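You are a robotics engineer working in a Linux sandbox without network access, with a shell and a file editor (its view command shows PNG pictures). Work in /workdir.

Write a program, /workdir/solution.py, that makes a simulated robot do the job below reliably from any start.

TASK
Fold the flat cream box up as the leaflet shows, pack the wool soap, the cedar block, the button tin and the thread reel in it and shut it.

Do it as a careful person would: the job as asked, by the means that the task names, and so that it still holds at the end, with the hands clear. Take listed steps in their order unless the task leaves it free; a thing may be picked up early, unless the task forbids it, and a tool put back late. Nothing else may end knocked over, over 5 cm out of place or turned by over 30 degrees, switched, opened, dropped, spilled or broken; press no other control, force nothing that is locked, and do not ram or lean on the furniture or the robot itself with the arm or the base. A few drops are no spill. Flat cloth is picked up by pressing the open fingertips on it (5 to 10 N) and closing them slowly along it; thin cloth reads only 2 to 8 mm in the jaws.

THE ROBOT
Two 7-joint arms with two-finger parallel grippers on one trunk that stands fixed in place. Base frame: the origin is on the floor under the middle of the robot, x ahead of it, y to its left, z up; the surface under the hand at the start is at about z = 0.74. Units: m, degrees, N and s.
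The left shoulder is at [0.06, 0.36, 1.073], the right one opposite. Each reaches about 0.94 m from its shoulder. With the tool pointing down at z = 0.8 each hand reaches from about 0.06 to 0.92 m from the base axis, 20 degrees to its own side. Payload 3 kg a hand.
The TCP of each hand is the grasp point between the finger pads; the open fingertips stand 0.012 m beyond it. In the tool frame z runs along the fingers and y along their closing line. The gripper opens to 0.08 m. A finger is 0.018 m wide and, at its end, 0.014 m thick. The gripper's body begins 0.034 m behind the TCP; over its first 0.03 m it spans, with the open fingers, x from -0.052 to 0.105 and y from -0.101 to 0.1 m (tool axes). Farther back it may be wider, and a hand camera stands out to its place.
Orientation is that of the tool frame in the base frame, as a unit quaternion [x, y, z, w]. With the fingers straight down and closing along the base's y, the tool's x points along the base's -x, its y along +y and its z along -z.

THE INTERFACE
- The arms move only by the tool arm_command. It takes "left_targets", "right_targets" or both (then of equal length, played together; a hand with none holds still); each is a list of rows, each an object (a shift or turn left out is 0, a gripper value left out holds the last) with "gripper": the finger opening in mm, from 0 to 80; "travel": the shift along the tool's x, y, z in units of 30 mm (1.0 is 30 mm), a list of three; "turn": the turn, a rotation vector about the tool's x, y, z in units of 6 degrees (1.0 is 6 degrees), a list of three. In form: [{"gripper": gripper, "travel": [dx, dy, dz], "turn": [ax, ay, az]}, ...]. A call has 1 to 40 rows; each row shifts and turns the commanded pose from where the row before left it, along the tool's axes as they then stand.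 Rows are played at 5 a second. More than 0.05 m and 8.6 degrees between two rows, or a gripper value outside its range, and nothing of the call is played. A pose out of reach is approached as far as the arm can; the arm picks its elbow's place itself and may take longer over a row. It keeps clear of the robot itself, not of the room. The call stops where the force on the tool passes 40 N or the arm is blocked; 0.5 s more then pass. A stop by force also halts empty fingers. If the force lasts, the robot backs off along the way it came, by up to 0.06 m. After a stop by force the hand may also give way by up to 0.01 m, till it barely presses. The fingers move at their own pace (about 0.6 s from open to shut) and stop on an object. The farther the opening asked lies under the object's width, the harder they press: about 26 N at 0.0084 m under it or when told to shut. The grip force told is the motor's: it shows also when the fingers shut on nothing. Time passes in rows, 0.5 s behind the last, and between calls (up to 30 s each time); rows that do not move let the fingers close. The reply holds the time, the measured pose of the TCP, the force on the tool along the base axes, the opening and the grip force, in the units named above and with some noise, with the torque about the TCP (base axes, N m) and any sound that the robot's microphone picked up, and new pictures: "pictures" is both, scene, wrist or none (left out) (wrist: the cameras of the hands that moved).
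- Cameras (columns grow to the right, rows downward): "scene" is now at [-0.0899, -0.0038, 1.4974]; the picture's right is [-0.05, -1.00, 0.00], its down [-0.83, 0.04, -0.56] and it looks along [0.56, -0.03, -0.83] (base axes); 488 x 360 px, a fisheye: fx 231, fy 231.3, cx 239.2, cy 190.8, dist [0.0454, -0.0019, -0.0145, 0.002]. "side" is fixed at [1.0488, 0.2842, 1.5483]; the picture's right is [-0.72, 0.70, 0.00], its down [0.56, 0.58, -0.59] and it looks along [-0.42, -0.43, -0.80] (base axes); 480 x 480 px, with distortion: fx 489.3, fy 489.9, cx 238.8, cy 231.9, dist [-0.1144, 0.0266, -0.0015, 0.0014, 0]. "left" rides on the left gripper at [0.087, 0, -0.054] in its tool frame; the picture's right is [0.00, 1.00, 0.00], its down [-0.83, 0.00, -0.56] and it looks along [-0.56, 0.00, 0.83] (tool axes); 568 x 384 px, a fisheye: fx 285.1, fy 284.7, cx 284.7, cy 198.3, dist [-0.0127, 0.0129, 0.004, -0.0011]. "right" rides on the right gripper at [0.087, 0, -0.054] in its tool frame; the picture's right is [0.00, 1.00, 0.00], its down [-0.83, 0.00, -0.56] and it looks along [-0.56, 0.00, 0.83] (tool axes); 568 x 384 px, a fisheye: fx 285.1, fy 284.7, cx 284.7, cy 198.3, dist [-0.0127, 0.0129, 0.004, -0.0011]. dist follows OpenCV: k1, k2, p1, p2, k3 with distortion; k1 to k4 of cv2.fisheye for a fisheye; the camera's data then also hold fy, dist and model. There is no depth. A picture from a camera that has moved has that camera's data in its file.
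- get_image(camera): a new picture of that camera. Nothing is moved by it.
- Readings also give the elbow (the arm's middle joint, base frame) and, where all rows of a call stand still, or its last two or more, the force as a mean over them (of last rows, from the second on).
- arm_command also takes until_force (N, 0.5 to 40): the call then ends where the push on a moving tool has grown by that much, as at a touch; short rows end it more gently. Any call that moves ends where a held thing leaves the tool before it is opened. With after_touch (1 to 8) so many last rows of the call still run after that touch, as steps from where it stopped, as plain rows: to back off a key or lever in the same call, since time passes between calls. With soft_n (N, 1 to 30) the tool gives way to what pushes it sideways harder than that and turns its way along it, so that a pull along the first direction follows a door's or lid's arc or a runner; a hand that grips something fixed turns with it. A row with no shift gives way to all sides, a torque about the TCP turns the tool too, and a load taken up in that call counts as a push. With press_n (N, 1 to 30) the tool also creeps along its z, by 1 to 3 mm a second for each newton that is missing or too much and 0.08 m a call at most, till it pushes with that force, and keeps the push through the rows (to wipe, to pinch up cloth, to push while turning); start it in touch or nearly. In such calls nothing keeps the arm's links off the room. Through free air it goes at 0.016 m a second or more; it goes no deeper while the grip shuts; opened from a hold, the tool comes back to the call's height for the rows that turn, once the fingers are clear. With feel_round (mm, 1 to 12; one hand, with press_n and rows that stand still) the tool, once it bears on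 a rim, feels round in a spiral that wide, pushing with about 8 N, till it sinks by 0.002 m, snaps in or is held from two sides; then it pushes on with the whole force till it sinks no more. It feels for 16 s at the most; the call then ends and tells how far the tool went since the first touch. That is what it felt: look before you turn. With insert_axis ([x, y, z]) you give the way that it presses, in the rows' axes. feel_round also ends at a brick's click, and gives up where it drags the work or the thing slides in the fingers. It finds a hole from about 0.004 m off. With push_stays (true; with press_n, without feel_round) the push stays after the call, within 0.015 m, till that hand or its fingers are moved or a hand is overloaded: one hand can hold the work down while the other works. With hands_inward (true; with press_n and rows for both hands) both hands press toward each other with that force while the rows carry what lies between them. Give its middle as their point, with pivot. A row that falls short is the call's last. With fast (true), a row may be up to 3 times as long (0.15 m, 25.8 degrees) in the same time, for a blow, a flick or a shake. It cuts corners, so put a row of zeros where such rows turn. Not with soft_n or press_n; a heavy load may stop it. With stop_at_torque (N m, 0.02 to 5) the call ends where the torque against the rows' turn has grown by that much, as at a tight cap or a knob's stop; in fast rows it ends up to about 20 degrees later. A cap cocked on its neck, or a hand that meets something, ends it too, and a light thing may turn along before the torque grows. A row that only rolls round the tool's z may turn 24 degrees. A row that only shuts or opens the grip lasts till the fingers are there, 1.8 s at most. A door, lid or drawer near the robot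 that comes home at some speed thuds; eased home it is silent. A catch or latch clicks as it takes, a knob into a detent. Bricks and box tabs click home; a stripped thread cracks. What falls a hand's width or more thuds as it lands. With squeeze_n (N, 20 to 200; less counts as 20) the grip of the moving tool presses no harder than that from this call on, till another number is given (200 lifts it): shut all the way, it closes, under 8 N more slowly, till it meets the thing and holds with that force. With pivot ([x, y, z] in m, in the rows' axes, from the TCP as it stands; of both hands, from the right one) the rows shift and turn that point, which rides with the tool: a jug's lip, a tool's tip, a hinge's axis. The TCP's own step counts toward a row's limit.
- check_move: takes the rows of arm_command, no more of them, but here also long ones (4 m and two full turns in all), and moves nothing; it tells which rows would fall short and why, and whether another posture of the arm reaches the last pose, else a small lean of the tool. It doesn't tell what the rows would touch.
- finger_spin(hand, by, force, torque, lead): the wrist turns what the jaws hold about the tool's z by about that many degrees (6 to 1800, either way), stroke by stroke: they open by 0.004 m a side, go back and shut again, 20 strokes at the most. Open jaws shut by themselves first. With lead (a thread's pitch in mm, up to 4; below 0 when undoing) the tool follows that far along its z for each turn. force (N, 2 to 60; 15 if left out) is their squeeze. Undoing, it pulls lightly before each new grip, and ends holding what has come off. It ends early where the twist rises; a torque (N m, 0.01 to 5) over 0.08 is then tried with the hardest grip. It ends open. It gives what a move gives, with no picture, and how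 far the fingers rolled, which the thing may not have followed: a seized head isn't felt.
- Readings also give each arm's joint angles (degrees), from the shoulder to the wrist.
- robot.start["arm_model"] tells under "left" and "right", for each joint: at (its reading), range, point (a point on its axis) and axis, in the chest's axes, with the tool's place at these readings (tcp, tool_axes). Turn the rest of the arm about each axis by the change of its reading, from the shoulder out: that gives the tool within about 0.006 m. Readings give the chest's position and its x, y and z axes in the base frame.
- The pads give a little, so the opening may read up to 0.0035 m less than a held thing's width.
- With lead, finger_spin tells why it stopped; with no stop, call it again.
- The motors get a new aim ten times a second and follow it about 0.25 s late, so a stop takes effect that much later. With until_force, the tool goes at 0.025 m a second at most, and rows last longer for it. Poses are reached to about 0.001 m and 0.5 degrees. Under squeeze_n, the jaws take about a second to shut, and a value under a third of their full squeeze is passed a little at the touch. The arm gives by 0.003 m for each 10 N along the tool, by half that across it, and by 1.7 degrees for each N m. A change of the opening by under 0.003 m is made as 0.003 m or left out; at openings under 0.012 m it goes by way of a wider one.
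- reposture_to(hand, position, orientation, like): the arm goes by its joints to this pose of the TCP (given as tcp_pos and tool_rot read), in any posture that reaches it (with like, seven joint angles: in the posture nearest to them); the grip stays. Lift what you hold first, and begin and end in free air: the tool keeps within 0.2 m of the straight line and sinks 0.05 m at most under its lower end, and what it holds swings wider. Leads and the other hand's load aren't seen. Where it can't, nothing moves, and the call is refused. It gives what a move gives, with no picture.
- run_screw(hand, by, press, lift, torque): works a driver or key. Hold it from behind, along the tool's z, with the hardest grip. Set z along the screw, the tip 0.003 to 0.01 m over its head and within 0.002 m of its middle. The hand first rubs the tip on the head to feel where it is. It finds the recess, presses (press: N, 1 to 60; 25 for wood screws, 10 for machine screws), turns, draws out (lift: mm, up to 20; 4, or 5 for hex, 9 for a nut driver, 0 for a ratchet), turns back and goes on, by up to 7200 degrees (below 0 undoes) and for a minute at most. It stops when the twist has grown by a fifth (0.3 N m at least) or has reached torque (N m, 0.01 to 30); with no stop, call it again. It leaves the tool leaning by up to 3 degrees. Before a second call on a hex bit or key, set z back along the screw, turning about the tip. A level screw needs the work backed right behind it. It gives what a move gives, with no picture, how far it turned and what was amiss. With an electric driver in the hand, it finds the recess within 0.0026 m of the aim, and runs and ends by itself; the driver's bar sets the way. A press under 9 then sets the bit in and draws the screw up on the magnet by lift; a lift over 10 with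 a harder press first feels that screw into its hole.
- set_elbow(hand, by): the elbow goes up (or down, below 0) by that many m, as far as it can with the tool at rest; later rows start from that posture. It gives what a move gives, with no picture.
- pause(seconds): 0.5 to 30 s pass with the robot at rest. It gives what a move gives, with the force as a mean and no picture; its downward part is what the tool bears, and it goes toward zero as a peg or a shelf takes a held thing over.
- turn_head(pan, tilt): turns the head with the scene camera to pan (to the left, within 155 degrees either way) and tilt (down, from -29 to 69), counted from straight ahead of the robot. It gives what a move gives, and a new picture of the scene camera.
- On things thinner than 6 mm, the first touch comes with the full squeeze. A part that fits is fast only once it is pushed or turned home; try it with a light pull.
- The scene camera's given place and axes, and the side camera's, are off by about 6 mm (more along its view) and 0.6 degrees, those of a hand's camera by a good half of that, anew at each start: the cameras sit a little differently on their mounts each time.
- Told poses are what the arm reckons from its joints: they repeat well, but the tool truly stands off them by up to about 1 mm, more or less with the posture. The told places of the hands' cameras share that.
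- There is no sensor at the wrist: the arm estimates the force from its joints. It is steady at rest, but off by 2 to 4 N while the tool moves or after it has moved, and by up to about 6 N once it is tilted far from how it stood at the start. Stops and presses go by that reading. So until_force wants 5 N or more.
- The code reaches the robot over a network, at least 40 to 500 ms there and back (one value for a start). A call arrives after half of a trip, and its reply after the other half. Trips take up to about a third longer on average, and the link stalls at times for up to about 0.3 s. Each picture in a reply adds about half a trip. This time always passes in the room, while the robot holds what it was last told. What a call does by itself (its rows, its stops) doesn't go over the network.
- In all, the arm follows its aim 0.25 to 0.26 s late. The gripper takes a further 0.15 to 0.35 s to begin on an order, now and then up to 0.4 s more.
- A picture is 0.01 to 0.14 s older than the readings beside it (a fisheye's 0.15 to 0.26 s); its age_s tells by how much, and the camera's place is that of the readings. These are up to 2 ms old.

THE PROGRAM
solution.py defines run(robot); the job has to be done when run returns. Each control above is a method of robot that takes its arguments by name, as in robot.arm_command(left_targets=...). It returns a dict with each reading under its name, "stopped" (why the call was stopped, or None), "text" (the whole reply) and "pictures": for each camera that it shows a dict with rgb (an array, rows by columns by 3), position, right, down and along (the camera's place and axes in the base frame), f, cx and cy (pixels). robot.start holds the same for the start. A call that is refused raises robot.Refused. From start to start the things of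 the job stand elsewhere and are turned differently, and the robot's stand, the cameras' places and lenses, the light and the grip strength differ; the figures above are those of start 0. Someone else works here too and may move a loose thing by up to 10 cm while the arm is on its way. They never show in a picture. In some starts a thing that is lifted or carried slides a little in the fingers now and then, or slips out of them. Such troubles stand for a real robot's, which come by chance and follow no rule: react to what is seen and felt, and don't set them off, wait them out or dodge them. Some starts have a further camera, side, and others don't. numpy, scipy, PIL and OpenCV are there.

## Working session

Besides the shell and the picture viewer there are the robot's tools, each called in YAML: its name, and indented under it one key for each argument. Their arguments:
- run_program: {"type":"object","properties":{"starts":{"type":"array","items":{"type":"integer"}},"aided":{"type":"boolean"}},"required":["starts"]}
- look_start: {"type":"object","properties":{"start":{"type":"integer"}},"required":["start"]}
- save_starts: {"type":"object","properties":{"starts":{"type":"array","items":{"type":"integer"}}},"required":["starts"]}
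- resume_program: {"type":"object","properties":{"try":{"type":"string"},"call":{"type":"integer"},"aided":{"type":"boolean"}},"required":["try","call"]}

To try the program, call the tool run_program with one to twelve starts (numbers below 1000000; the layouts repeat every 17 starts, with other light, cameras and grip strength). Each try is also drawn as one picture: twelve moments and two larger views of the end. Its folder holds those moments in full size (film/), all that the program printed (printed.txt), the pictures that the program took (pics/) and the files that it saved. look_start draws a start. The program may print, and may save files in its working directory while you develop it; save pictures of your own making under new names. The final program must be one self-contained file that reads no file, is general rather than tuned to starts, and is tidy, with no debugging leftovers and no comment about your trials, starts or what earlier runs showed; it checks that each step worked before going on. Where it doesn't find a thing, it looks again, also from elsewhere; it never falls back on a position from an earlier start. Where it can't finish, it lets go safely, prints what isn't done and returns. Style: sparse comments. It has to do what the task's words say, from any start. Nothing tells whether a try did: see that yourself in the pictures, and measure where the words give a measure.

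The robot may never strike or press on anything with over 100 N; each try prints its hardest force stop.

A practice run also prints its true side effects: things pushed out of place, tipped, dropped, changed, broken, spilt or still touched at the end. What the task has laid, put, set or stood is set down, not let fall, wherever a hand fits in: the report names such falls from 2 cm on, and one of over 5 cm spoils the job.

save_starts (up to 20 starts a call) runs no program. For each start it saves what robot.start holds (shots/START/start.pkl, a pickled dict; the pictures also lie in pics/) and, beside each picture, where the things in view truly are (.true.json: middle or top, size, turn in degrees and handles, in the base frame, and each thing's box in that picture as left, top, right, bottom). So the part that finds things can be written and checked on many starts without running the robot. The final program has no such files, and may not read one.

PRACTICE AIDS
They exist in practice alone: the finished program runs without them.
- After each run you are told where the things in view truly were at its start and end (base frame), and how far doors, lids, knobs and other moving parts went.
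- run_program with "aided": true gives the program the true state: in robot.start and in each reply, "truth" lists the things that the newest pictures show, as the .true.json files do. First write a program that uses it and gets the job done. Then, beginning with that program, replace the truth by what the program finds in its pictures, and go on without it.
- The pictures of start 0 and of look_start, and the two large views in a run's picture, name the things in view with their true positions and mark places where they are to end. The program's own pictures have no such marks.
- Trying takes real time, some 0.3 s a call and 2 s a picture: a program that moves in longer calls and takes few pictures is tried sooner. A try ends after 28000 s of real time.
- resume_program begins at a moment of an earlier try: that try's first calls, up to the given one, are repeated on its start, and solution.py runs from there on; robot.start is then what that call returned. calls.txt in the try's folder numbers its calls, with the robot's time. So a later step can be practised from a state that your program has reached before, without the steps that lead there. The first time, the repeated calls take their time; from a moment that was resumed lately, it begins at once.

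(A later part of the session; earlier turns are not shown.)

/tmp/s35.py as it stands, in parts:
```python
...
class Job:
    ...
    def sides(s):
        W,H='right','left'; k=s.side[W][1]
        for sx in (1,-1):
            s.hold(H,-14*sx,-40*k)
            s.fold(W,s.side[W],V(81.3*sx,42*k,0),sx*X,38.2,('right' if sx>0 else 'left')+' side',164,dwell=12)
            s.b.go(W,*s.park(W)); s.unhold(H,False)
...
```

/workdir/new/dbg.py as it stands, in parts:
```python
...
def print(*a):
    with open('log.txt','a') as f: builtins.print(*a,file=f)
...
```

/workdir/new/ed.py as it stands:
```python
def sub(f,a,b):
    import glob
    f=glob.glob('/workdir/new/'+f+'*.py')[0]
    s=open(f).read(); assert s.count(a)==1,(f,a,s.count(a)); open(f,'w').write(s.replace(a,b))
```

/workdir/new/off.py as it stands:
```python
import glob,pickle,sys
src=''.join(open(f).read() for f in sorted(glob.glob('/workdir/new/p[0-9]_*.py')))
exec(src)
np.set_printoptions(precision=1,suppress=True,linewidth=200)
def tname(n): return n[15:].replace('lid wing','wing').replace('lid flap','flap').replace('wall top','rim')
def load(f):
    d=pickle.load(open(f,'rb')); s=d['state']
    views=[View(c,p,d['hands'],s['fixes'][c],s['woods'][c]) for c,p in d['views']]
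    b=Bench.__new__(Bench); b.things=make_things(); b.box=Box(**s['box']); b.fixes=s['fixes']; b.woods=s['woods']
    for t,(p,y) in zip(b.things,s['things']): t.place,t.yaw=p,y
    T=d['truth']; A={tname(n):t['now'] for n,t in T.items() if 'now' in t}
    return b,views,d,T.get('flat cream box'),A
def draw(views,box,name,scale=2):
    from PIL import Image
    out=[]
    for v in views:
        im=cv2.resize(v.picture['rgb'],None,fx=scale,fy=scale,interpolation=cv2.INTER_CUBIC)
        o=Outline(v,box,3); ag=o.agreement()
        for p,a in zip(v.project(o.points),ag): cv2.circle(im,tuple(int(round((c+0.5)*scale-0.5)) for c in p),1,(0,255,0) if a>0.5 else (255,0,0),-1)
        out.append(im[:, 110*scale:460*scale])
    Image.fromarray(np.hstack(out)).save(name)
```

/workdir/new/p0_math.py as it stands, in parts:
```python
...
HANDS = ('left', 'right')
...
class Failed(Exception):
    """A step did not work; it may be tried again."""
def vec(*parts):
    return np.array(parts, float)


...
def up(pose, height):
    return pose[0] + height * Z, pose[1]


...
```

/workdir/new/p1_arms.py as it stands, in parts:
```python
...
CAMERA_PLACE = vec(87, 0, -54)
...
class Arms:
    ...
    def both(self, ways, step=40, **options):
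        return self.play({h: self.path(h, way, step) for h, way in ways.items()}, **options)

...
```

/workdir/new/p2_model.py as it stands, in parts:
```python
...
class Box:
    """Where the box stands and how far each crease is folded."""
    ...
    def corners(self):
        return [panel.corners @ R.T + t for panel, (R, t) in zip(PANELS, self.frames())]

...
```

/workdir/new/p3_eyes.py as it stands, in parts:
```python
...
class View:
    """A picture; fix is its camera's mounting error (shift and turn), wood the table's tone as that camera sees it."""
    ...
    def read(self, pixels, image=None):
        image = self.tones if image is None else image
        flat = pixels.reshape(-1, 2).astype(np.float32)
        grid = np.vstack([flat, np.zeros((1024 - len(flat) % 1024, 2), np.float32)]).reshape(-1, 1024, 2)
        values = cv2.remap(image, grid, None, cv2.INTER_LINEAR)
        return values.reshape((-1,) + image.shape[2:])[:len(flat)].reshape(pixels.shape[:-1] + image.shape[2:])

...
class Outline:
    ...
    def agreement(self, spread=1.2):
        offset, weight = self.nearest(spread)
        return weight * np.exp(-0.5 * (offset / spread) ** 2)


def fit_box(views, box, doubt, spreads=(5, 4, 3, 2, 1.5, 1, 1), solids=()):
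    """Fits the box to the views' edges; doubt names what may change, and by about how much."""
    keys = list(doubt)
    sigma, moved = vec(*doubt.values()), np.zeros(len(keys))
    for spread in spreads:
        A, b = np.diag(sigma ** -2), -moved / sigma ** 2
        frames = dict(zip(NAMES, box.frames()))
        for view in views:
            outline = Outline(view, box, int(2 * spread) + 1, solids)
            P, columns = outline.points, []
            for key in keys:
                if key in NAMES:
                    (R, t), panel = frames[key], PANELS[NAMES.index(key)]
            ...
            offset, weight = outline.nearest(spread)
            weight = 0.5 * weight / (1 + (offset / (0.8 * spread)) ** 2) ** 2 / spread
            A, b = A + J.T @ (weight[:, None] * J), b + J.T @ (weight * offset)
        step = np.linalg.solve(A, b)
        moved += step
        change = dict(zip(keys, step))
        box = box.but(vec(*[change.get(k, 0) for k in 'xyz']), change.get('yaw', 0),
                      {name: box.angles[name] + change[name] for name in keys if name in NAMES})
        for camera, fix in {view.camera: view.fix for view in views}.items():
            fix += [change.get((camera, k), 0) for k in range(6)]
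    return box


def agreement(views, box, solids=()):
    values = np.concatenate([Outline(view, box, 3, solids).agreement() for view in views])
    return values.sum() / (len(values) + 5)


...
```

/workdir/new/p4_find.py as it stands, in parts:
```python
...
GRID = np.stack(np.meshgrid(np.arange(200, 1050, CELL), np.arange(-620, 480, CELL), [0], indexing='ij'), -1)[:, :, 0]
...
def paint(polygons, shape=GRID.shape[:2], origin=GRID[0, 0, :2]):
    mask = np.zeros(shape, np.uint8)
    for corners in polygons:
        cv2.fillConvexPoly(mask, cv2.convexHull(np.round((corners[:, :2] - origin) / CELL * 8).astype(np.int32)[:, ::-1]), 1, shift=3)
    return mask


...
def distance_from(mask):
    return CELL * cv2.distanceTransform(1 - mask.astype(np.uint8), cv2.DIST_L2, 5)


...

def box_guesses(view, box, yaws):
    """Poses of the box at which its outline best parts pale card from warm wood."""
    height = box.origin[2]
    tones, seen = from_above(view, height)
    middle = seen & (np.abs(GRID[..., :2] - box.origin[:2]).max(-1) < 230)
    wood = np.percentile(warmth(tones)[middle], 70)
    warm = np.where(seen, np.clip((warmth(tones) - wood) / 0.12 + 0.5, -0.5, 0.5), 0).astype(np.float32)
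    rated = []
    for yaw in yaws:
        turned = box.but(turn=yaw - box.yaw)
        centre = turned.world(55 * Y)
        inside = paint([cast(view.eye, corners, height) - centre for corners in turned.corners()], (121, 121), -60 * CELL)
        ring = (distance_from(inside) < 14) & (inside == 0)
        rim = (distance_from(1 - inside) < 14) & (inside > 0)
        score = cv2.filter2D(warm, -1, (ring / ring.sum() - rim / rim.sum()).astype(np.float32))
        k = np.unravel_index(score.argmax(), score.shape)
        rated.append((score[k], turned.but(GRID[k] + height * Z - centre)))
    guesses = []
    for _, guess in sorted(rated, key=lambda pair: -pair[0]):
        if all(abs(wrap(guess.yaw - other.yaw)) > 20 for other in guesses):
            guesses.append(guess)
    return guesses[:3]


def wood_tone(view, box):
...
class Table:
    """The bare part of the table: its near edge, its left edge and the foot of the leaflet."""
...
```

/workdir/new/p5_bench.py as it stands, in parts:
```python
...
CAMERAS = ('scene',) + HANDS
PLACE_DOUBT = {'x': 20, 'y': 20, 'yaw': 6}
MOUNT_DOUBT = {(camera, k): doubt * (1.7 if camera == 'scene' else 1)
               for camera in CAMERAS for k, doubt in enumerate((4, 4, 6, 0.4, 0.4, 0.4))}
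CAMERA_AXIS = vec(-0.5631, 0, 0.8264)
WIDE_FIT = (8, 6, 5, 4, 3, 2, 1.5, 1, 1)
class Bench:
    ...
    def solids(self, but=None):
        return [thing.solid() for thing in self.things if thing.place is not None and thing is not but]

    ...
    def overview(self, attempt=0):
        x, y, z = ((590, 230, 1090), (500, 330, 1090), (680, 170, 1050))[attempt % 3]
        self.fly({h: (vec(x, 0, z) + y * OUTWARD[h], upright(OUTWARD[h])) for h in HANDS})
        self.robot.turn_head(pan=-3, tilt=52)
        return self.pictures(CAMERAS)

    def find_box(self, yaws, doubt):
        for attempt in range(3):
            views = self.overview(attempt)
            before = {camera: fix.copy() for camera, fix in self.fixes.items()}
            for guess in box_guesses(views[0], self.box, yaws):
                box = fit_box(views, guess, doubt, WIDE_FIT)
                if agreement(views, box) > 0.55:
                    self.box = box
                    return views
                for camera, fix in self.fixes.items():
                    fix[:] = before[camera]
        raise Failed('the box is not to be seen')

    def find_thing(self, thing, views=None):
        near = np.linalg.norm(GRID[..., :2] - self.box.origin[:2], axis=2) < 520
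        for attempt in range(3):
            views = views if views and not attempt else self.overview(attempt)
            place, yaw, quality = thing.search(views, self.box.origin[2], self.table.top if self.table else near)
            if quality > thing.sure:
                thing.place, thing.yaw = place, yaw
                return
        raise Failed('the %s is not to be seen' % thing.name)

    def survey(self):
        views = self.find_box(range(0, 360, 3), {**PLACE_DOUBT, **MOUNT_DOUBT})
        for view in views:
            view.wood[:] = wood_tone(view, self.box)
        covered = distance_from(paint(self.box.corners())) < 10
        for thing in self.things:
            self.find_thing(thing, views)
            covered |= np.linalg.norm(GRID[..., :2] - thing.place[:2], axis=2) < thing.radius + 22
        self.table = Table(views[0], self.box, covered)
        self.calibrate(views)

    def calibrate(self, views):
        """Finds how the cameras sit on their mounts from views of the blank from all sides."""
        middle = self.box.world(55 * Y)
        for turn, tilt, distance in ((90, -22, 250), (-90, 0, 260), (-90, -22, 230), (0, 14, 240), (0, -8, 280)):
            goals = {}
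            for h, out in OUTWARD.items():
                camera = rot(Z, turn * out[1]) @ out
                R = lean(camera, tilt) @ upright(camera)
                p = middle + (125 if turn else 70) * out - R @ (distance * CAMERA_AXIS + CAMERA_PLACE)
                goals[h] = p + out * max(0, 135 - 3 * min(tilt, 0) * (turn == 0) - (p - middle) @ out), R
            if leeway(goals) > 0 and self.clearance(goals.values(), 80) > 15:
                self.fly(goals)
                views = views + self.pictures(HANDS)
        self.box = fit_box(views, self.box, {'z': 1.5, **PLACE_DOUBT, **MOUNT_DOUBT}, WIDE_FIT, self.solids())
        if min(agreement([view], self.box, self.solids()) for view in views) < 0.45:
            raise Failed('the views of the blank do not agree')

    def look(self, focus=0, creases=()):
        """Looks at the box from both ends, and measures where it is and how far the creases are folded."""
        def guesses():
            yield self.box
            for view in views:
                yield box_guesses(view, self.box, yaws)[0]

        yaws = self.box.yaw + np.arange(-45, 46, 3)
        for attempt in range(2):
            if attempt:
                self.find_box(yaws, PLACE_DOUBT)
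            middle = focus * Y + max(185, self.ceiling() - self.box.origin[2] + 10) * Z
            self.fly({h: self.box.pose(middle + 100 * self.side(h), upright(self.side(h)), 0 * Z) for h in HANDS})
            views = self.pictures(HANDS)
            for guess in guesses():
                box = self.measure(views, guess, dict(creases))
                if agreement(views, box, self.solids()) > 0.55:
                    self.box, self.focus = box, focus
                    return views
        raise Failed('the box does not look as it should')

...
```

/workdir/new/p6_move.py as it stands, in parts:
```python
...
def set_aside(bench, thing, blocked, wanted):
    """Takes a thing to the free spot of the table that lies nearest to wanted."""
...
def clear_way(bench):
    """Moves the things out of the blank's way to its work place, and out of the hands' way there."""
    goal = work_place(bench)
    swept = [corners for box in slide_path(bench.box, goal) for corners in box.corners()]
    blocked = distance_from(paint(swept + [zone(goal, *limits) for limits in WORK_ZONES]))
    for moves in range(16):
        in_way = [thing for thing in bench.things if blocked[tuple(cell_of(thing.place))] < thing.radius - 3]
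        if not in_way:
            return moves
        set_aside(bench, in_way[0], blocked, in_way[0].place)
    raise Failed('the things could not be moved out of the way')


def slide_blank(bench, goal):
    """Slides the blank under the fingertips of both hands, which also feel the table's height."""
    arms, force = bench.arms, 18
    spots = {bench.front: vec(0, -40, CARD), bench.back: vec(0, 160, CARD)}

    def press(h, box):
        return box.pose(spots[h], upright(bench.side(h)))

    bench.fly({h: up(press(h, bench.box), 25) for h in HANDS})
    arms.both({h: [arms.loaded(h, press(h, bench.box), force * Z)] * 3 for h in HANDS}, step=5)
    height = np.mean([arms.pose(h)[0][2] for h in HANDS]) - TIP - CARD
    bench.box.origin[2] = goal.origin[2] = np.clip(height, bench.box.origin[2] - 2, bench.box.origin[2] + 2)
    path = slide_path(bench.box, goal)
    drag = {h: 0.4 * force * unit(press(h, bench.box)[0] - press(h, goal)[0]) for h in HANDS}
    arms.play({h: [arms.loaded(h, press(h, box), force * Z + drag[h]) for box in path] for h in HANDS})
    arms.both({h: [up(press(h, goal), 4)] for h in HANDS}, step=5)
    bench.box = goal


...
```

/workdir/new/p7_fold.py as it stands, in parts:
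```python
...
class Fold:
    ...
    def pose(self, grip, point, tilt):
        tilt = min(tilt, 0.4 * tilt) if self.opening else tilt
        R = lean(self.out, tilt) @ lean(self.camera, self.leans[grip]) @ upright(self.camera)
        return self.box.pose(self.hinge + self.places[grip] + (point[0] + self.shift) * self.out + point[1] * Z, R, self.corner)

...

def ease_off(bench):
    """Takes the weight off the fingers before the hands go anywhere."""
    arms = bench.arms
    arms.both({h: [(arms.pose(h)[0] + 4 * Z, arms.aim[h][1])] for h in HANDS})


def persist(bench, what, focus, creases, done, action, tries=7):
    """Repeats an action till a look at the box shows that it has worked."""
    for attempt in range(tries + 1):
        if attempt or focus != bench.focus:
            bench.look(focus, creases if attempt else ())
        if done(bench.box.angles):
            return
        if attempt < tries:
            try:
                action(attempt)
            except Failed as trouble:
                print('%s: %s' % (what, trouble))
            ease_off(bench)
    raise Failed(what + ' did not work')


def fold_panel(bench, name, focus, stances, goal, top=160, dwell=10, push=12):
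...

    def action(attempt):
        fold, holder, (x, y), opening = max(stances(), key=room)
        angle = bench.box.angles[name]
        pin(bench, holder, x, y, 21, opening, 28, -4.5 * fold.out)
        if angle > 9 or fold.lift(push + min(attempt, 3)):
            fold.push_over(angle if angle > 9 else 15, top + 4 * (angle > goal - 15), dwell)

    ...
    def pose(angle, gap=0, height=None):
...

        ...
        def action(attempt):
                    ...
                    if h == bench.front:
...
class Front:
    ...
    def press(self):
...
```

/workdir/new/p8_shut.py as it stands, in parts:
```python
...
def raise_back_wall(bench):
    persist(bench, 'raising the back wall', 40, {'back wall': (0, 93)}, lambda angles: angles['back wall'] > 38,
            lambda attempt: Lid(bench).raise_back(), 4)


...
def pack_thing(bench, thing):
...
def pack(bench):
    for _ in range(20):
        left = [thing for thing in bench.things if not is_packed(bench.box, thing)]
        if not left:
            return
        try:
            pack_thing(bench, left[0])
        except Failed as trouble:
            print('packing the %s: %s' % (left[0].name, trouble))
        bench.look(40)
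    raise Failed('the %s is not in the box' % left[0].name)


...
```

View /workdir/runs/094_start17/film.png

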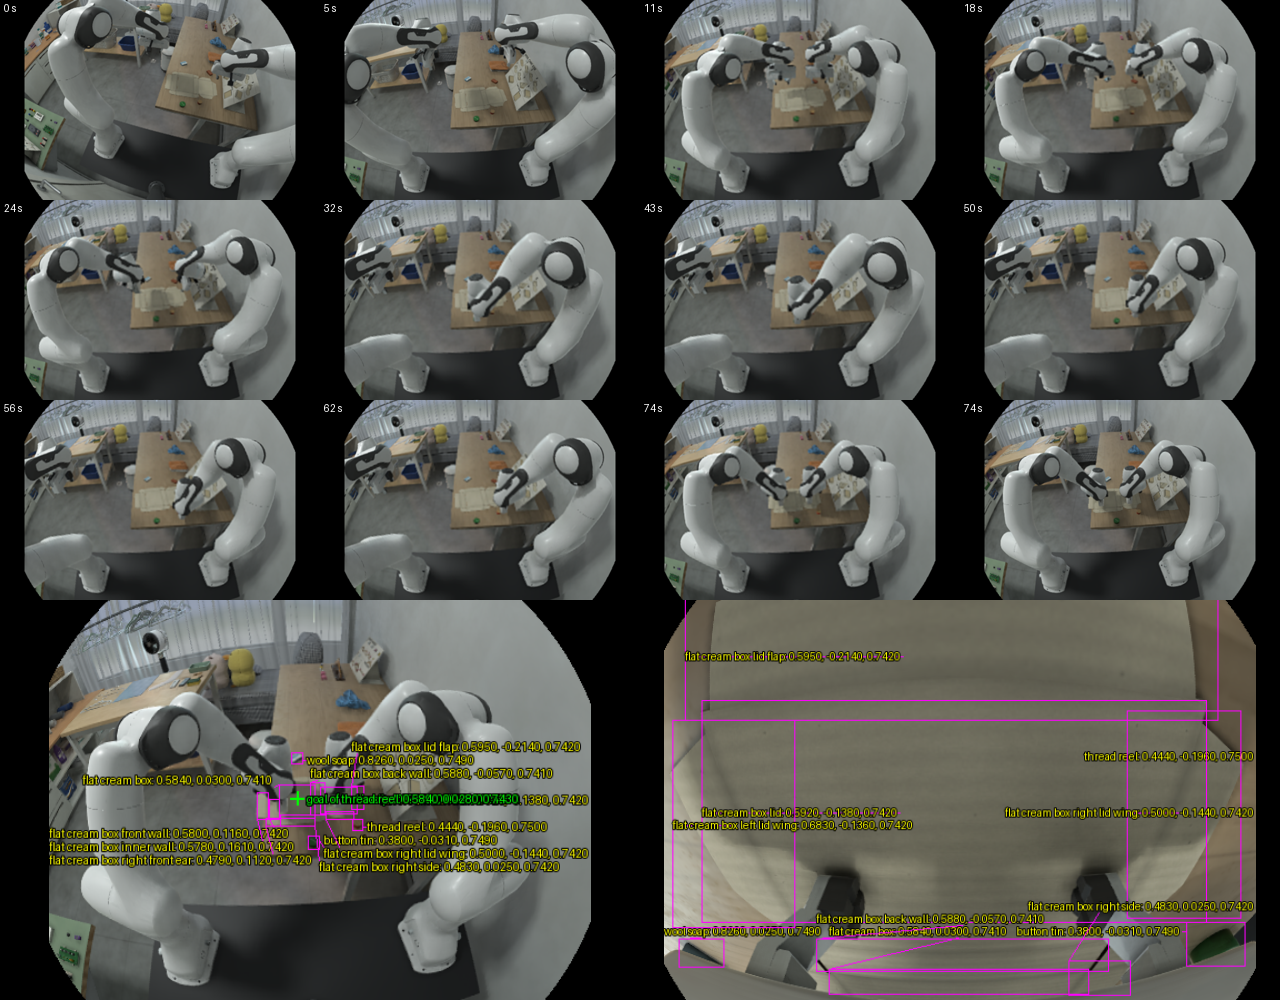

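```bash
cd /workdir/new; cat >> off.py <<'E'
def picviews(run,lo,hi,fixes=None):
    import json
    from PIL import Image
    fixes=fixes or {c:np.zeros(6) for c in CAMERAS}; woods={c:np.zeros(3) for c in CAMERAS}; P=[]
    for f in sorted(glob.glob(f'/workdir/runs/{run}/pics/*.png')):
        n,c=f.split('/')[-1][:-4].split('_')
        if lo<=int(n)<=hi and c!='side':
            p=json.load(open(f[:-3]+'json')); p['rgb']=np.array(Image.open(f).convert('RGB')); P.append((int(n),c,p))
    def hand(p):
        R=vec(p['right'],p['down'],p['along']).T@vec((0,1,0),(-0.8264,0,-0.5631),CAMERA_AXIS); return 1000*vec(*p['position'])-R@CAMERA_PLACE,R,80
    return [View(c,p,[hand(min((q for q in P if q[1]==h),key=lambda q:abs(q[0]-n))[2]) for h in HANDS],fixes[c],woods[c]) for n,c,p in P],fixes
E
cat ../runs/094_start21/pics/004_left.json | head -c 600; cat > o2.py <<'E'
exec(open('off.py').read())
V,fx=picviews('094_start21',3,25)
g=box_guesses(V[0],Box((620,-20,740),180),range(0,360,3))[0]
b=fit_box(V[:3],g,{**PLACE_DOUBT,**MOUNT_DOUBT},WIDE_FIT); print(b.origin,b.yaw,[round(agreement([v],b),2) for v in V],fx)
b=fit_box(V,b,{'z':1.5,**PLACE_DOUBT,**MOUNT_DOUBT},WIDE_FIT); A=[round(agreement([v],b),2) for v in V]; print(b.origin,b.yaw,A,fx)
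k=np.argsort(A)[:2]; draw([V[i] for i in k],b,'../view/a.png')
E
python3 o2.py
```

```text
{"position": [0.5899, 0.3159, 1.1437], "right": [1.0, -0.0009, -0.0028], "down": [0.0007, -0.8286, 0.5598], "along": [-0.0028, -0.5598, -0.8286], "f": 285.1, "cx": 284.7, "cy": 198.3, "fy": 284.7, "dist": [-0.0127, 0.0129, 0.004, -0.0011], "model": "fisheye", "age_s": 0.182}[641.2  82.2 740. ] 350.9702863219332 [np.float64(0.78), np.float64(0.19), np.float64(0.74), np.float64(0.01), np.float64(0.02), np.float64(0.03), np.float64(0.05), np.float64(0.03), np.float64(0.04), np.float64(0.15), np.float64(0.4), np.float64(0.19), np.float64(0.46)] {'scene': array([-0.9, -3.5, 14. , -0.6,  0.1,  0.3]), 'left': array([-9.3, -1.4, -3.4,  0.1, -0.7, -0.1]), 'right': array([-7.4, -3.2,  1.5, -0.2, -0.5,  0.2])}
[627.4  83.8 740.4] 351.57580506169444 [np.float64(0.78), np.float64(0.19), np.float64(0.72), np.float64(0.2), np.float64(0.87), np.float64(0.24), np.float64(0.85), np.float64(0.22), np.float64(0.87), np.float64(0.17), np.float64(0.89), np.float64(0.21), np.float64(0.88)] {'scene': array([ 0.2, -1.5,  5.8, -1. , -0. , -0. ]), 'left': array([-24.3,  -3.5,  -4.7,  -0. ,  -0.5,  -0. ]), 'right': array([-0.3, -0.7, -2.2,  0. ,  0.1, -0.1])}
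```

View /workdir/view/a.png

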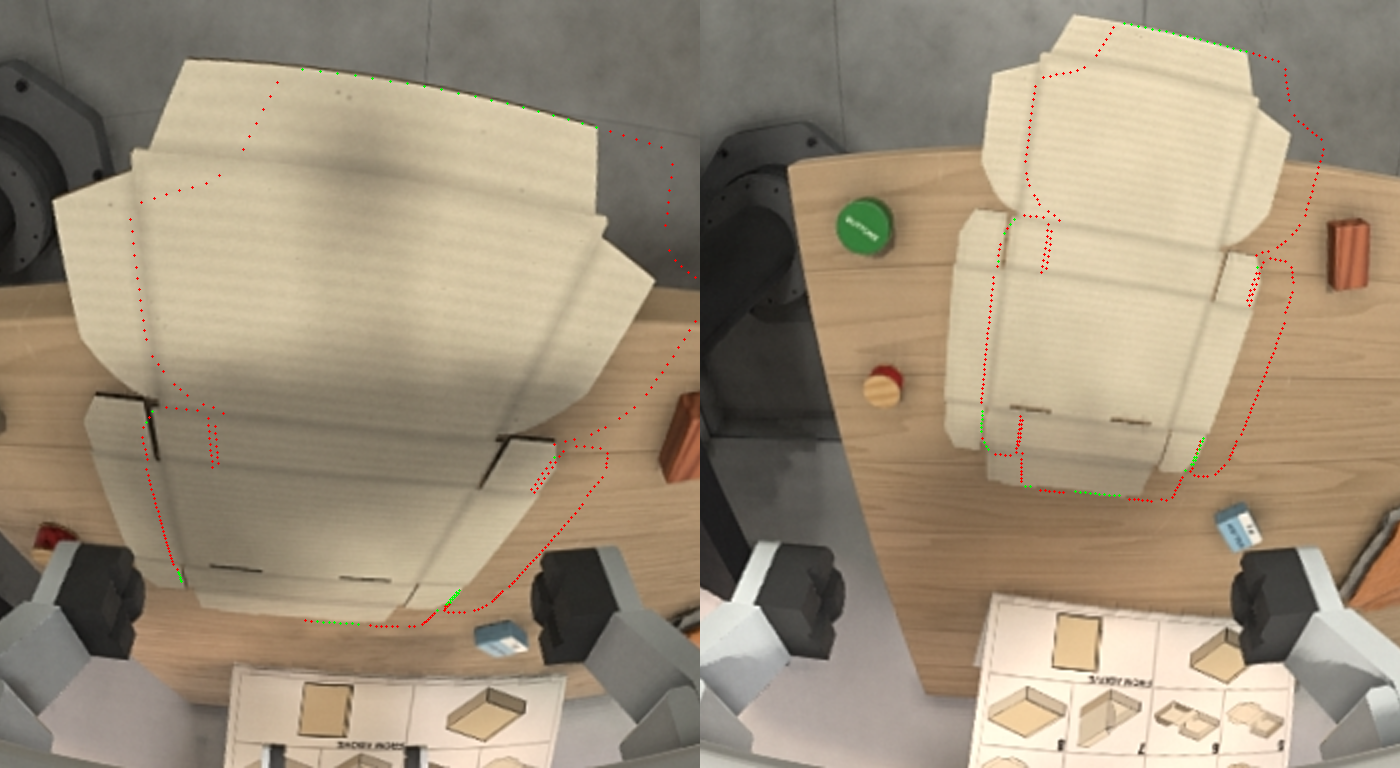

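```bash
cd /workdir/new; python3 - <<'E'
from ed import sub
sub('p3',"""    keys = list(doubt)
    sigma, moved = vec(*doubt.values()), np.zeros(len(keys))
""","""    keys, fixes = list(doubt), {view.camera: view.fix for view in views}
    sigma, moved = vec(*doubt.values()), vec(*[fixes[key[0]][key[1]] if key[0] in fixes else 0 for key in keys])
""")
sub('p3',"""        for camera, fix in {view.camera: view.fix for view in views}.items():""","""        for camera, fix in fixes.items():""")
s=open('p5_bench.py').read()
a=s.index("    def find_box("); b=s.index("    def find_thing(")
s=s[:a]+'''    def find_box(self, yaws):
        for attempt in range(3):
            views = self.overview(attempt)
            for guess in box_guesses(views[0], self.box, yaws):
                for view in views[1:]:
                    box = fit_box([view], box_guesses(view, guess, [guess.yaw], 40)[0], PLACE_DOUBT, WIDE_FIT)
                    if agreement([view], box) > 0.55:
                        self.box = box
                        return views
        raise Failed('the box is not to be seen')

'''+s[b:]
a=s.index("    def survey("); b=s.index("    def calibrate(")
s=s[:a]+'''    def survey(self):
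        for _ in range(3):
            for fix in self.fixes.values():
                fix[:] = 0
            views = self.find_box(range(0, 360, 3))
            for view in views:
                view.fix[:3] = view.told @ (self.box.origin - box_guesses(view, self.box, [self.box.yaw], 40)[0].origin)
            self.box = fit_box(views, self.box, {**PLACE_DOUBT, **MOUNT_DOUBT}, WIDE_FIT)
            for view in views:
                view.wood[:] = wood_tone(view, self.box)
            covered = distance_from(paint(self.box.corners())) < 10
            for thing in self.things:
                self.find_thing(thing, views)
                covered |= np.linalg.norm(GRID[..., :2] - thing.place[:2], axis=2) < thing.radius + 22
            self.table = Table(views[0], self.box, covered)
            if self.calibrate(views):
                return
        raise Failed('the views of the blank do not agree')

'''+s[b:]
s=s.replace("""        if min(agreement([view], self.box, self.solids()) for view in views) < 0.45:
            raise Failed('the views of the blank do not agree')
""","""        return min(agreement([view], self.box, self.solids()) for view in views) > 0.45
""").replace('''from views of the blank from all sides."""''','''from views of the blank; tells whether these agree."""''').replace("self.find_box(yaws, PLACE_DOUBT)","self.find_box(yaws)")
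open('p5_bench.py','w').write(s)
sub('p4','def box_guesses(view, box, yaws):','def box_guesses(view, box, yaws, reach=330):')
sub('p4',"""        k = np.unravel_index(score.argmax(), score.shape)
""","""        score[np.abs(GRID[..., :2] - centre[:2]).max(-1) > reach] = -1
        k = np.unravel_index(score.argmax(), score.shape)
""")
sub('p6',"""        slide_blank(bench, goal)
    raise""","""        attempt(bench, 'sliding the blank', slide_blank, bench, goal)
    raise""")
s=open('p7_fold.py').read()
a=s.index("def ease_off("); b=s.index("def persist(")
s=s[:a]+s[b:]
s=s.replace("""    for attempt in range(tries + 1):
        if attempt or focus != bench.focus:
            bench.look(focus, creases if attempt else ())
        if done(bench.box.angles):
            return
        if attempt < tries:
            try:
                action(attempt)
            except Failed as trouble:
                print('%s: %s' % (what, trouble))
            ease_off(bench)
""","""    for count in range(tries + 1):
        if count or focus != bench.focus:
            bench.look(focus, creases if count else ())
        if done(bench.box.angles):
            return
        if count < tries:
            attempt(bench, what, action, count)
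""").replace("def action(attempt)","def action(count)").replace("min(attempt,","min(count,")
open('p7_fold.py','w').write(s)
open('p5_bench.py','a').write('''def ease_off(bench):
    """Takes the weight off the fingers before the hands go anywhere."""
    arms = bench.arms
    arms.both({h: [(arms.pose(h)[0] + 4 * Z, arms.aim[h][1])] for h in HANDS})


def attempt(bench, what, action, *arguments):
    try:
        action(*arguments)
    except Failed as trouble:
        print('%s: %s' % (what, trouble))
    ease_off(bench)


''')
sub('p8',"""        try:
            pack_thing(bench, left[0])
        except Failed as trouble:
            print('packing the %s: %s' % (left[0].name, trouble))
""","""        attempt(bench, 'packing the ' + left[0].name, pack_thing, bench, left[0])
""")
sub('p8',"lambda attempt:","lambda count:"); sub('p8',"def action(attempt)","def action(count)")
sub('p6',"""    arms.both({h: [up(press(h, goal), 4)] for h in HANDS}, step=5)
""","")
sub('p6',"""        set_aside(bench, in_way[0], blocked, in_way[0].place)
""","""        attempt(bench, 'clearing the way', set_aside, bench, in_way[0], blocked, in_way[0].place)
""")
E
tail -22 p5_bench.py | head -8
cat > o2.py <<'E'
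exec(open('off.py').read())
def vload(run):
    fx={c:np.zeros(6) for c in CAMERAS}; V=[]
    for f in sorted(glob.glob(f'/workdir/runs/{run}/v_*.pkl')):
        d=pickle.load(open(f,'rb'))
        if d['cam']!='side': V.append(View(d['cam'],d['pic'],list(d['hands'].values()),fx[d['cam']],np.zeros(3)))
    V[:3]=sorted(V[:3],key=lambda v:CAMERAS.index(v.camera)); return V,fx
for run in sys.argv[1:]:
    V,fx=picviews(run,3,25) if run>'09' else vload(run)
    g=box_guesses(V[0],Box((620,-20,740),180),range(0,360,3))[0]
    B=[fit_box([v],box_guesses(v,g,[g.yaw],40)[0],PLACE_DOUBT,WIDE_FIT) for v in V[1:3]]; print(run,g.origin,[(b.origin,round(float(agreement([v],b)),2)) for v,b in zip(V[1:],B)])
    b=B[0]
    for v in V[:3]: v.fix[:3]=v.told@(b.origin-box_guesses(v,b,[b.yaw],40)[0].origin)
    b=fit_box(V[:3],b,{**PLACE_DOUBT,**MOUNT_DOUBT},WIDE_FIT); print(b.origin,b.yaw,100*vec(*[agreement([v],b) for v in V]).round(2))
    b=fit_box(V,b,{'z':1.5,**PLACE_DOUBT,**MOUNT_DOUBT},WIDE_FIT); print(b.origin,b.yaw,100*vec(*[agreement([v],b) for v in V]).round(2),*fx.values())
E
python3 o2.py 094_start21 094_start17 083_start0 083_start9 084_start4 084_start11 084_start15
```

```text
        return min([self.table.leaflet_gap(points).min()]
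                   + [(points @ normals.T - limits).max(1).min() for normals, limits in raised + self.solids(but)])

    def clearance(self, poses, opening, but=None):
        points = hand_points(opening)
        return self.gap(np.vstack([points @ pose[1].T + pose[0] for pose in poses]), but)


094_start21 [651.4  81.7 740. ] [(array([624.3,  83.6, 740. ]), 0.87), (array([628.3,  84.7, 740. ]), 0.73)]
[625.1  83.3 740. ] 351.4612732048061 [78. 90. 75. 73. 44. 36. 25. 31. 21. 69. 47. 84. 69.]
[627.3  83.4 740.4] 351.5916678744082 [78. 88. 72. 86. 89. 91. 86. 91. 87. 92. 86. 90. 87.] [ 0.4  1.3  4.5 -0.9  0.  -0.1] [ 2.6 -0.1 -1.7 -0.2 -0.  -0.3] [-0.4 -0.5 -2.3  0.1  0.1 -0.1]
094_start17 [594.3  -9.3 740. ] [(array([591.9, -21.7, 740. ]), 0.79), (array([594.7, -26.1, 740. ]), 0.73)]
[591.8 -21.6 740. ] 185.22083635956423 [74. 90. 77. 38. 45. 42. 26. 43. 20. 54. 52. 75. 59.]
[593.4 -20.8 740.1] 185.1533912923471 [74. 87. 74. 87. 83. 88. 82. 89. 87. 93. 84. 92. 82.] [ 2.3 -4.2  4.1 -0.1  0.5  0.4] [-0.7 -1.1  2.4 -0.   0.2  0.4] [-4.2  4.2  0.2 -0.2  0.6  0.3]
083_start0 [610.3 -17.3 740. ] [(array([588. , -19.8, 740. ]), 0.79), (array([599.6, -18.8, 740. ]), 0.7)]
[593.2 -19.1 740. ] 185.2832861364564 [79. 82. 82. 64. 79. 35. 64. 72. 47. 18. 53. 34. 72.]
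[593.7 -21.1 741. ] 185.1438435354088 [78. 78. 80. 90. 88. 79. 86. 89. 87. 88. 83. 91. 89.] [ 0.7 -1.   2.5 -0.6  0.3  0.1] [ 2.2  0.9 -3.7 -0.1  0.4  0.3] [ 2.7 -0.3 -7.  -0.2  0.4  0.2]
083_start9 [ 635.7 -124.7  740. ] [(array([ 637.2, -128.9,  740. ]), 0.81), (array([ 636.1, -122.9,  740. ]), 0.77)]
[ 633.3 -124.2  740. ] 159.47873209442992 [79. 89. 81. 74. 64. 47. 43. 80. 33. 34. 37. 50. 54.]
[ 632.2 -127.3  741.4] 159.3644533410486 [79. 86. 78. 92. 88. 86. 85. 91. 89. 89. 84. 93. 87.] [ 2.3 -4.1 -3.  -0.1  0.   0.6] [-0.6 -1.5  0.9 -0.1 -0.4  0.2] [ 0.2 -1.9 -6.4 -0.1  0.4 -0. ]
084_start4 [639.4  73.7 740. ] [(array([625.2,  85.5, 740. ]), 0.81), (array([637.6,  87. , 740. ]), 0.42)]
[627.4  82.5 740. ] 351.4859879864546 [76. 90. 80. 49. 54. 72. 36. 69. 35. 66. 48. 72. 77.]
[627.6  84.1 740.5] 351.6289941937947 [76. 87. 77. 83. 92. 89. 88. 89. 90. 90. 92. 90. 91.] [-2.8 -2.7  4.3 -0.6 -0.6  0.3] [-0.4  3.6 -2.9 -0.1  0.3 -0.2] [ 2.7 -1.1  9.   0.2  0.3 -0.1]
084_start11 [565.6  -5.8 740. ] [(array([567.2, -14.9, 740. ]), 0.79), (array([566.2, -15.2, 740. ]), 0.55)]
[566.8 -14.9 740. ] 203.19557137722276 [81. 82. 79. 34. 66. 66. 30. 50. 24. 59. 62. 73. 68.]
[568.3 -14.4 740.9] 203.39140824222937 [81. 78. 78. 82. 84. 84. 83. 83. 86. 89. 80. 88. 85.] [ 1.2 -4.7 10.4 -0.   0.4  0.3] [-2.4 -1.7 -3.7 -0.2  0.3 -0.2] [-0.9 -1.5  4.6 -0.  -0.1 -0.1]
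084_start15 [685.   80.3 740. ] [(array([682.7,  77.5, 740. ]), 0.66), (array([693.1,  79.8, 740. ]), 0.46)]
[682.9  78.9 740. ] 160.19052253135888 [74. 93. 79. 74. 25. 16. 57. 17. 34. 66. 70. 66. 56.]
[683.4  75.8 739.8] 160.29323126953733 [74. 91. 76. 73. 89. 89. 88. 87. 84. 93. 84. 92. 87.] [ 1.1 -3.3 10.8 -0.1  0.1  0.5] [-0.6 -0.8  6.4  0.   0.2  0. ] [ 3.5 -3.3  4.9  0.4  0.4 -0.4]
```

```bash
cd /workdir/new; ./bld
```

```text
(no output)
```

run_program:
  starts: [17,21]
  aided: true

```text
start 17: the program ran to its end; ended at 737 s after 407 calls; force stops 0; side effects: none; picture: runs/095_start17/film.png
truly, at the start (base frame, m): flat cream box middle [0.593, -0.021, 0.741], turned -175.0 degrees; wool soap middle [0.826, 0.025, 0.749], turned -48.0 degrees; flat cream box inside top [0.593, -0.022, 0.743], turned -175.0 degrees; cedar block middle [0.783, -0.215, 0.749], turned -140.0 degrees; button tin middle [0.395, -0.03, 0.749], turned 49.0 degrees; thread reel middle [0.446, -0.148, 0.75], turned 32.0 degrees; flat cream box right lid wing middle [0.518, -0.198, 0.741], turned to 0.0 degrees (shut 90.0, open 0.0); flat cream box lid flap middle [0.615, -0.264, 0.741], turned to 0.0 degrees (shut 90.0, open 0.0); flat cream box lid middle [0.608, -0.187, 0.741], turned to -0.0 degrees (shut 90.0, open 0.0); flat cream box right back ear middle [0.501, -0.115, 0.741], turned to 0.0 degrees (shut 90.0, open 0.0); flat cream box inner wall middle [0.581, 0.11, 0.741], turned to 0.0 degrees (shut 90.0, open 0.0); flat cream box wall top middle [0.583, 0.088, 0.741], turned to -0.0 degrees (shut 90.0, open 0.0); box leaflet middle [0.661, -0.431, 0.873], turned -180.0 degrees; flat cream box back wall middle [0.601, -0.107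, 0.741], turned to -0.0 degrees (shut 90.0, open 0.0); flat cream box left front ear middle [0.686, 0.075, 0.741], turned to -0.0 degrees (shut 90.0, open 0.0); flat cream box front wall middle [0.585, 0.065, 0.741], turned to -0.0 degrees (shut 90.0, open 0.0)
truly, at the end (base frame, m): flat cream box middle [0.59, -0.014, 0.742], turned -175.0 degrees; wool soap middle [0.826, 0.025, 0.749], turned -48.0 degrees; flat cream box inside top [0.59, -0.015, 0.743], turned -175.0 degrees; cedar block middle [0.783, -0.215, 0.749], turned -140.0 degrees; button tin middle [0.381, -0.033, 0.749], turned 49.0 degrees; thread reel middle [0.444, -0.197, 0.75], turned 32.0 degrees; flat cream box inner wall middle [0.582, 0.079, 0.774], turned to 57.0 degrees (shut 90.0, open 0.0); flat cream box wall top middle [0.581, 0.091, 0.757], turned to 56.0 degrees (shut 90.0, open 0.0); flat cream box left back ear middle [0.656, -0.072, 0.763], turned to 87.5 degrees (shut 90.0, open 0.0); flat cream box right back ear middle [0.536, -0.082, 0.761], turned to 88.9 degrees (shut 90.0, open 0.0); flat cream box left front ear middle [0.643, 0.055, 0.763], turned to 89.7 degrees (shut 90.0, open 0.0); flat cream box front wall middle [0.582, 0.071, 0.747], turned to 17.5 degrees (shut 90.0, open 0.0); flat cream box right front ear middle [0.527, 0.044, 0.761], turned to 89.9 degrees (shut 90.0, open 0.0); flat cream box back wall middle [0.597, -0.1, 0.742], turned to -0.1 degrees (shut 90.0, open 0.0); flat cream box lid middle [0.604, -0.18, 0.742], turned to 0.1 degrees (shut 90.0, open 0.0); flat cream box right side middle [0.508, -0.021, 0.761], turned to 89.5 degrees (shut 90.0, open 0.0)
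truly, parts that move: flat cream box right lid wing turns from 90 (shut) to 0 (open) degrees: 0 at the start, 0 to 0.4 on the way, 0.4 at the end; flat cream box lid flap turns from 90 (shut) to 0 (open) degrees: 0 at the start, 0 to 0 on the way, 0 at the end; flat cream box lid turns from 90 (shut) to 0 (open) degrees: -0 at the start, -1.3 to 0.1 on the way, 0.1 at the end; flat cream box right back ear turns from 90 (shut) to 0 (open) degrees: 0 at the start, -49.7 to 156.8 on the way, 88.9 at the end; flat cream box inner wall turns from 90 (shut) to 0 (open) degrees: 0 at the start, 0 to 109.2 on the way, 57 at the end; flat cream box wall top turns from 90 (shut) to 0 (open) degrees: -0 at the start, -0.3 to 98.6 on the way, 56 at the end; flat cream box back wall turns from 90 (shut) to 0 (open) degrees: -0 at the start, -1.7 to 0.1 on the way, -0.1 at the end; flat cream box left front ear turns from 90 (shut) to 0 (open) degrees: -0 at the start, -27.9 to 157.2 on the way, 89.7 at the end

start 21: the program ran to its end; ended at 784 s after 402 calls; force stops 1, the hardest at 57 N; side effects: none; picture: runs/095_start21/film.png
truly, at the start (base frame, m): flat cream box middle [0.627, 0.084, 0.741], turned -8.0 degrees; wool soap middle [0.792, -0.119, 0.749], turned 122.0 degrees; flat cream box inside top [0.628, 0.086, 0.743], turned -8.0 degrees; cedar block middle [0.829, 0.187, 0.749], turned -78.0 degrees; button tin middle [0.454, 0.202, 0.749], turned -39.0 degrees; thread reel middle [0.449, 0.06, 0.75], turned -165.0 degrees; box leaflet middle [0.708, -0.378, 0.873], turned 167.0 degrees; flat cream box left lid wing middle [0.562, 0.265, 0.741], turned to 0.0 degrees (shut 90.0, open 0.0); flat cream box inner wall middle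 [0.608, -0.046, 0.741], turned to 0.0 degrees (shut 90.0, open 0.0); flat cream box lid flap middle [0.663, 0.325, 0.741], turned to -0.0 degrees (shut 90.0, open 0.0); flat cream box left back ear middle [0.54, 0.183, 0.741], turned to 0.0 degrees (shut 90.0, open 0.0); flat cream box lid middle [0.652, 0.249, 0.741], turned to -0.0 degrees (shut 90.0, open 0.0); flat cream box wall top middle [0.611, -0.024, 0.741], turned to 0.0 degrees (shut 90.0, open 0.0); flat cream box right front ear middle [0.714, -0.018, 0.741], turned to -0.0 degrees (shut 90.0, open 0.0); flat cream box front wall middle [0.615, -0.001, 0.741], turned to -0.0 degrees (shut 90.0, open 0.0); flat cream box back wall middle [0.64, 0.169, 0.741], turned to -0.0 degrees (shut 90.0, open 0.0)
truly, at the end (base frame, m): flat cream box middle [0.624, 0.146, 0.742], turned -2.0 degrees; wool soap middle [0.814, -0.123, 0.749], turned 120.0 degrees; flat cream box inside top [0.624, 0.148, 0.744], turned -2.0 degrees; cedar block middle [0.829, 0.187, 0.749], turned -78.0 degrees; button tin middle [0.425, -0.136, 0.749], turned -40.0 degrees; thread reel middle [0.425, 0.06, 0.75], turned -165.0 degrees; flat cream box inner wall middle [0.622, 0.065, 0.781], turned to 58.2 degrees (shut 90.0, open 0.0); flat cream box wall top middle [0.621, 0.048, 0.768], turned to 55.7 degrees (shut 90.0, open 0.0); flat cream box right back ear middle [0.687, 0.209, 0.763], turned to 87.5 degrees (shut 90.0, open 0.0); flat cream box left back ear middle [0.567, 0.212, 0.762], turned to 89.0 degrees (shut 90.0, open 0.0); flat cream box front wall middle [0.622, 0.064, 0.753], turned to 36.3 degrees (shut 90.0, open 0.0); flat cream box back wall middle [0.627, 0.233, 0.742], turned to -1.6 degrees (shut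 90.0, open 0.0); flat cream box right front ear middle [0.681, 0.077, 0.763], turned to 80.4 degrees (shut 90.0, open 0.0); flat cream box left front ear middle [0.564, 0.083, 0.761], turned to 84.6 degrees (shut 90.0, open 0.0); flat cream box left side middle [0.542, 0.149, 0.762], turned to 88.7 degrees (shut 90.0, open 0.0); flat cream box right side middle [0.707, 0.144, 0.762], turned to 86.4 degrees (shut 90.0, open 0.0)
truly, parts that move: flat cream box left lid wing turns from 90 (shut) to 0 (open) degrees: 0 at the start, 0 to 0.4 on the way, 0.4 at the end; flat cream box inner wall turns from 90 (shut) to 0 (open) degrees: 0 at the start, 0 to 108.7 on the way, 58.2 at the end; flat cream box lid flap turns from 90 (shut) to 0 (open) degrees: -0 at the start, -0 to -0 on the way, 0 at the end; flat cream box left back ear turns from 90 (shut) to 0 (open) degrees: 0 at the start, -42.7 to 156.9 on the way, 89 at the end; flat cream box lid turns from 90 (shut) to 0 (open) degrees: -0 at the start, -3 to 0.2 on the way, -1.8 at the end; flat cream box wall top turns from 90 (shut) to 0 (open) degrees: 0 at the start, -0.1 to 98.6 on the way, 55.7 at the end; flat cream box right front ear turns from 90 (shut) to 0 (open) degrees: -0 at the start, -28 to 158.1 on the way, 80.4 at the end; flat cream box front wall turns from 90 (shut) to 0 (open) degrees: -0 at the start, -0 to 90.8 on the way, 36.3 at the end
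```

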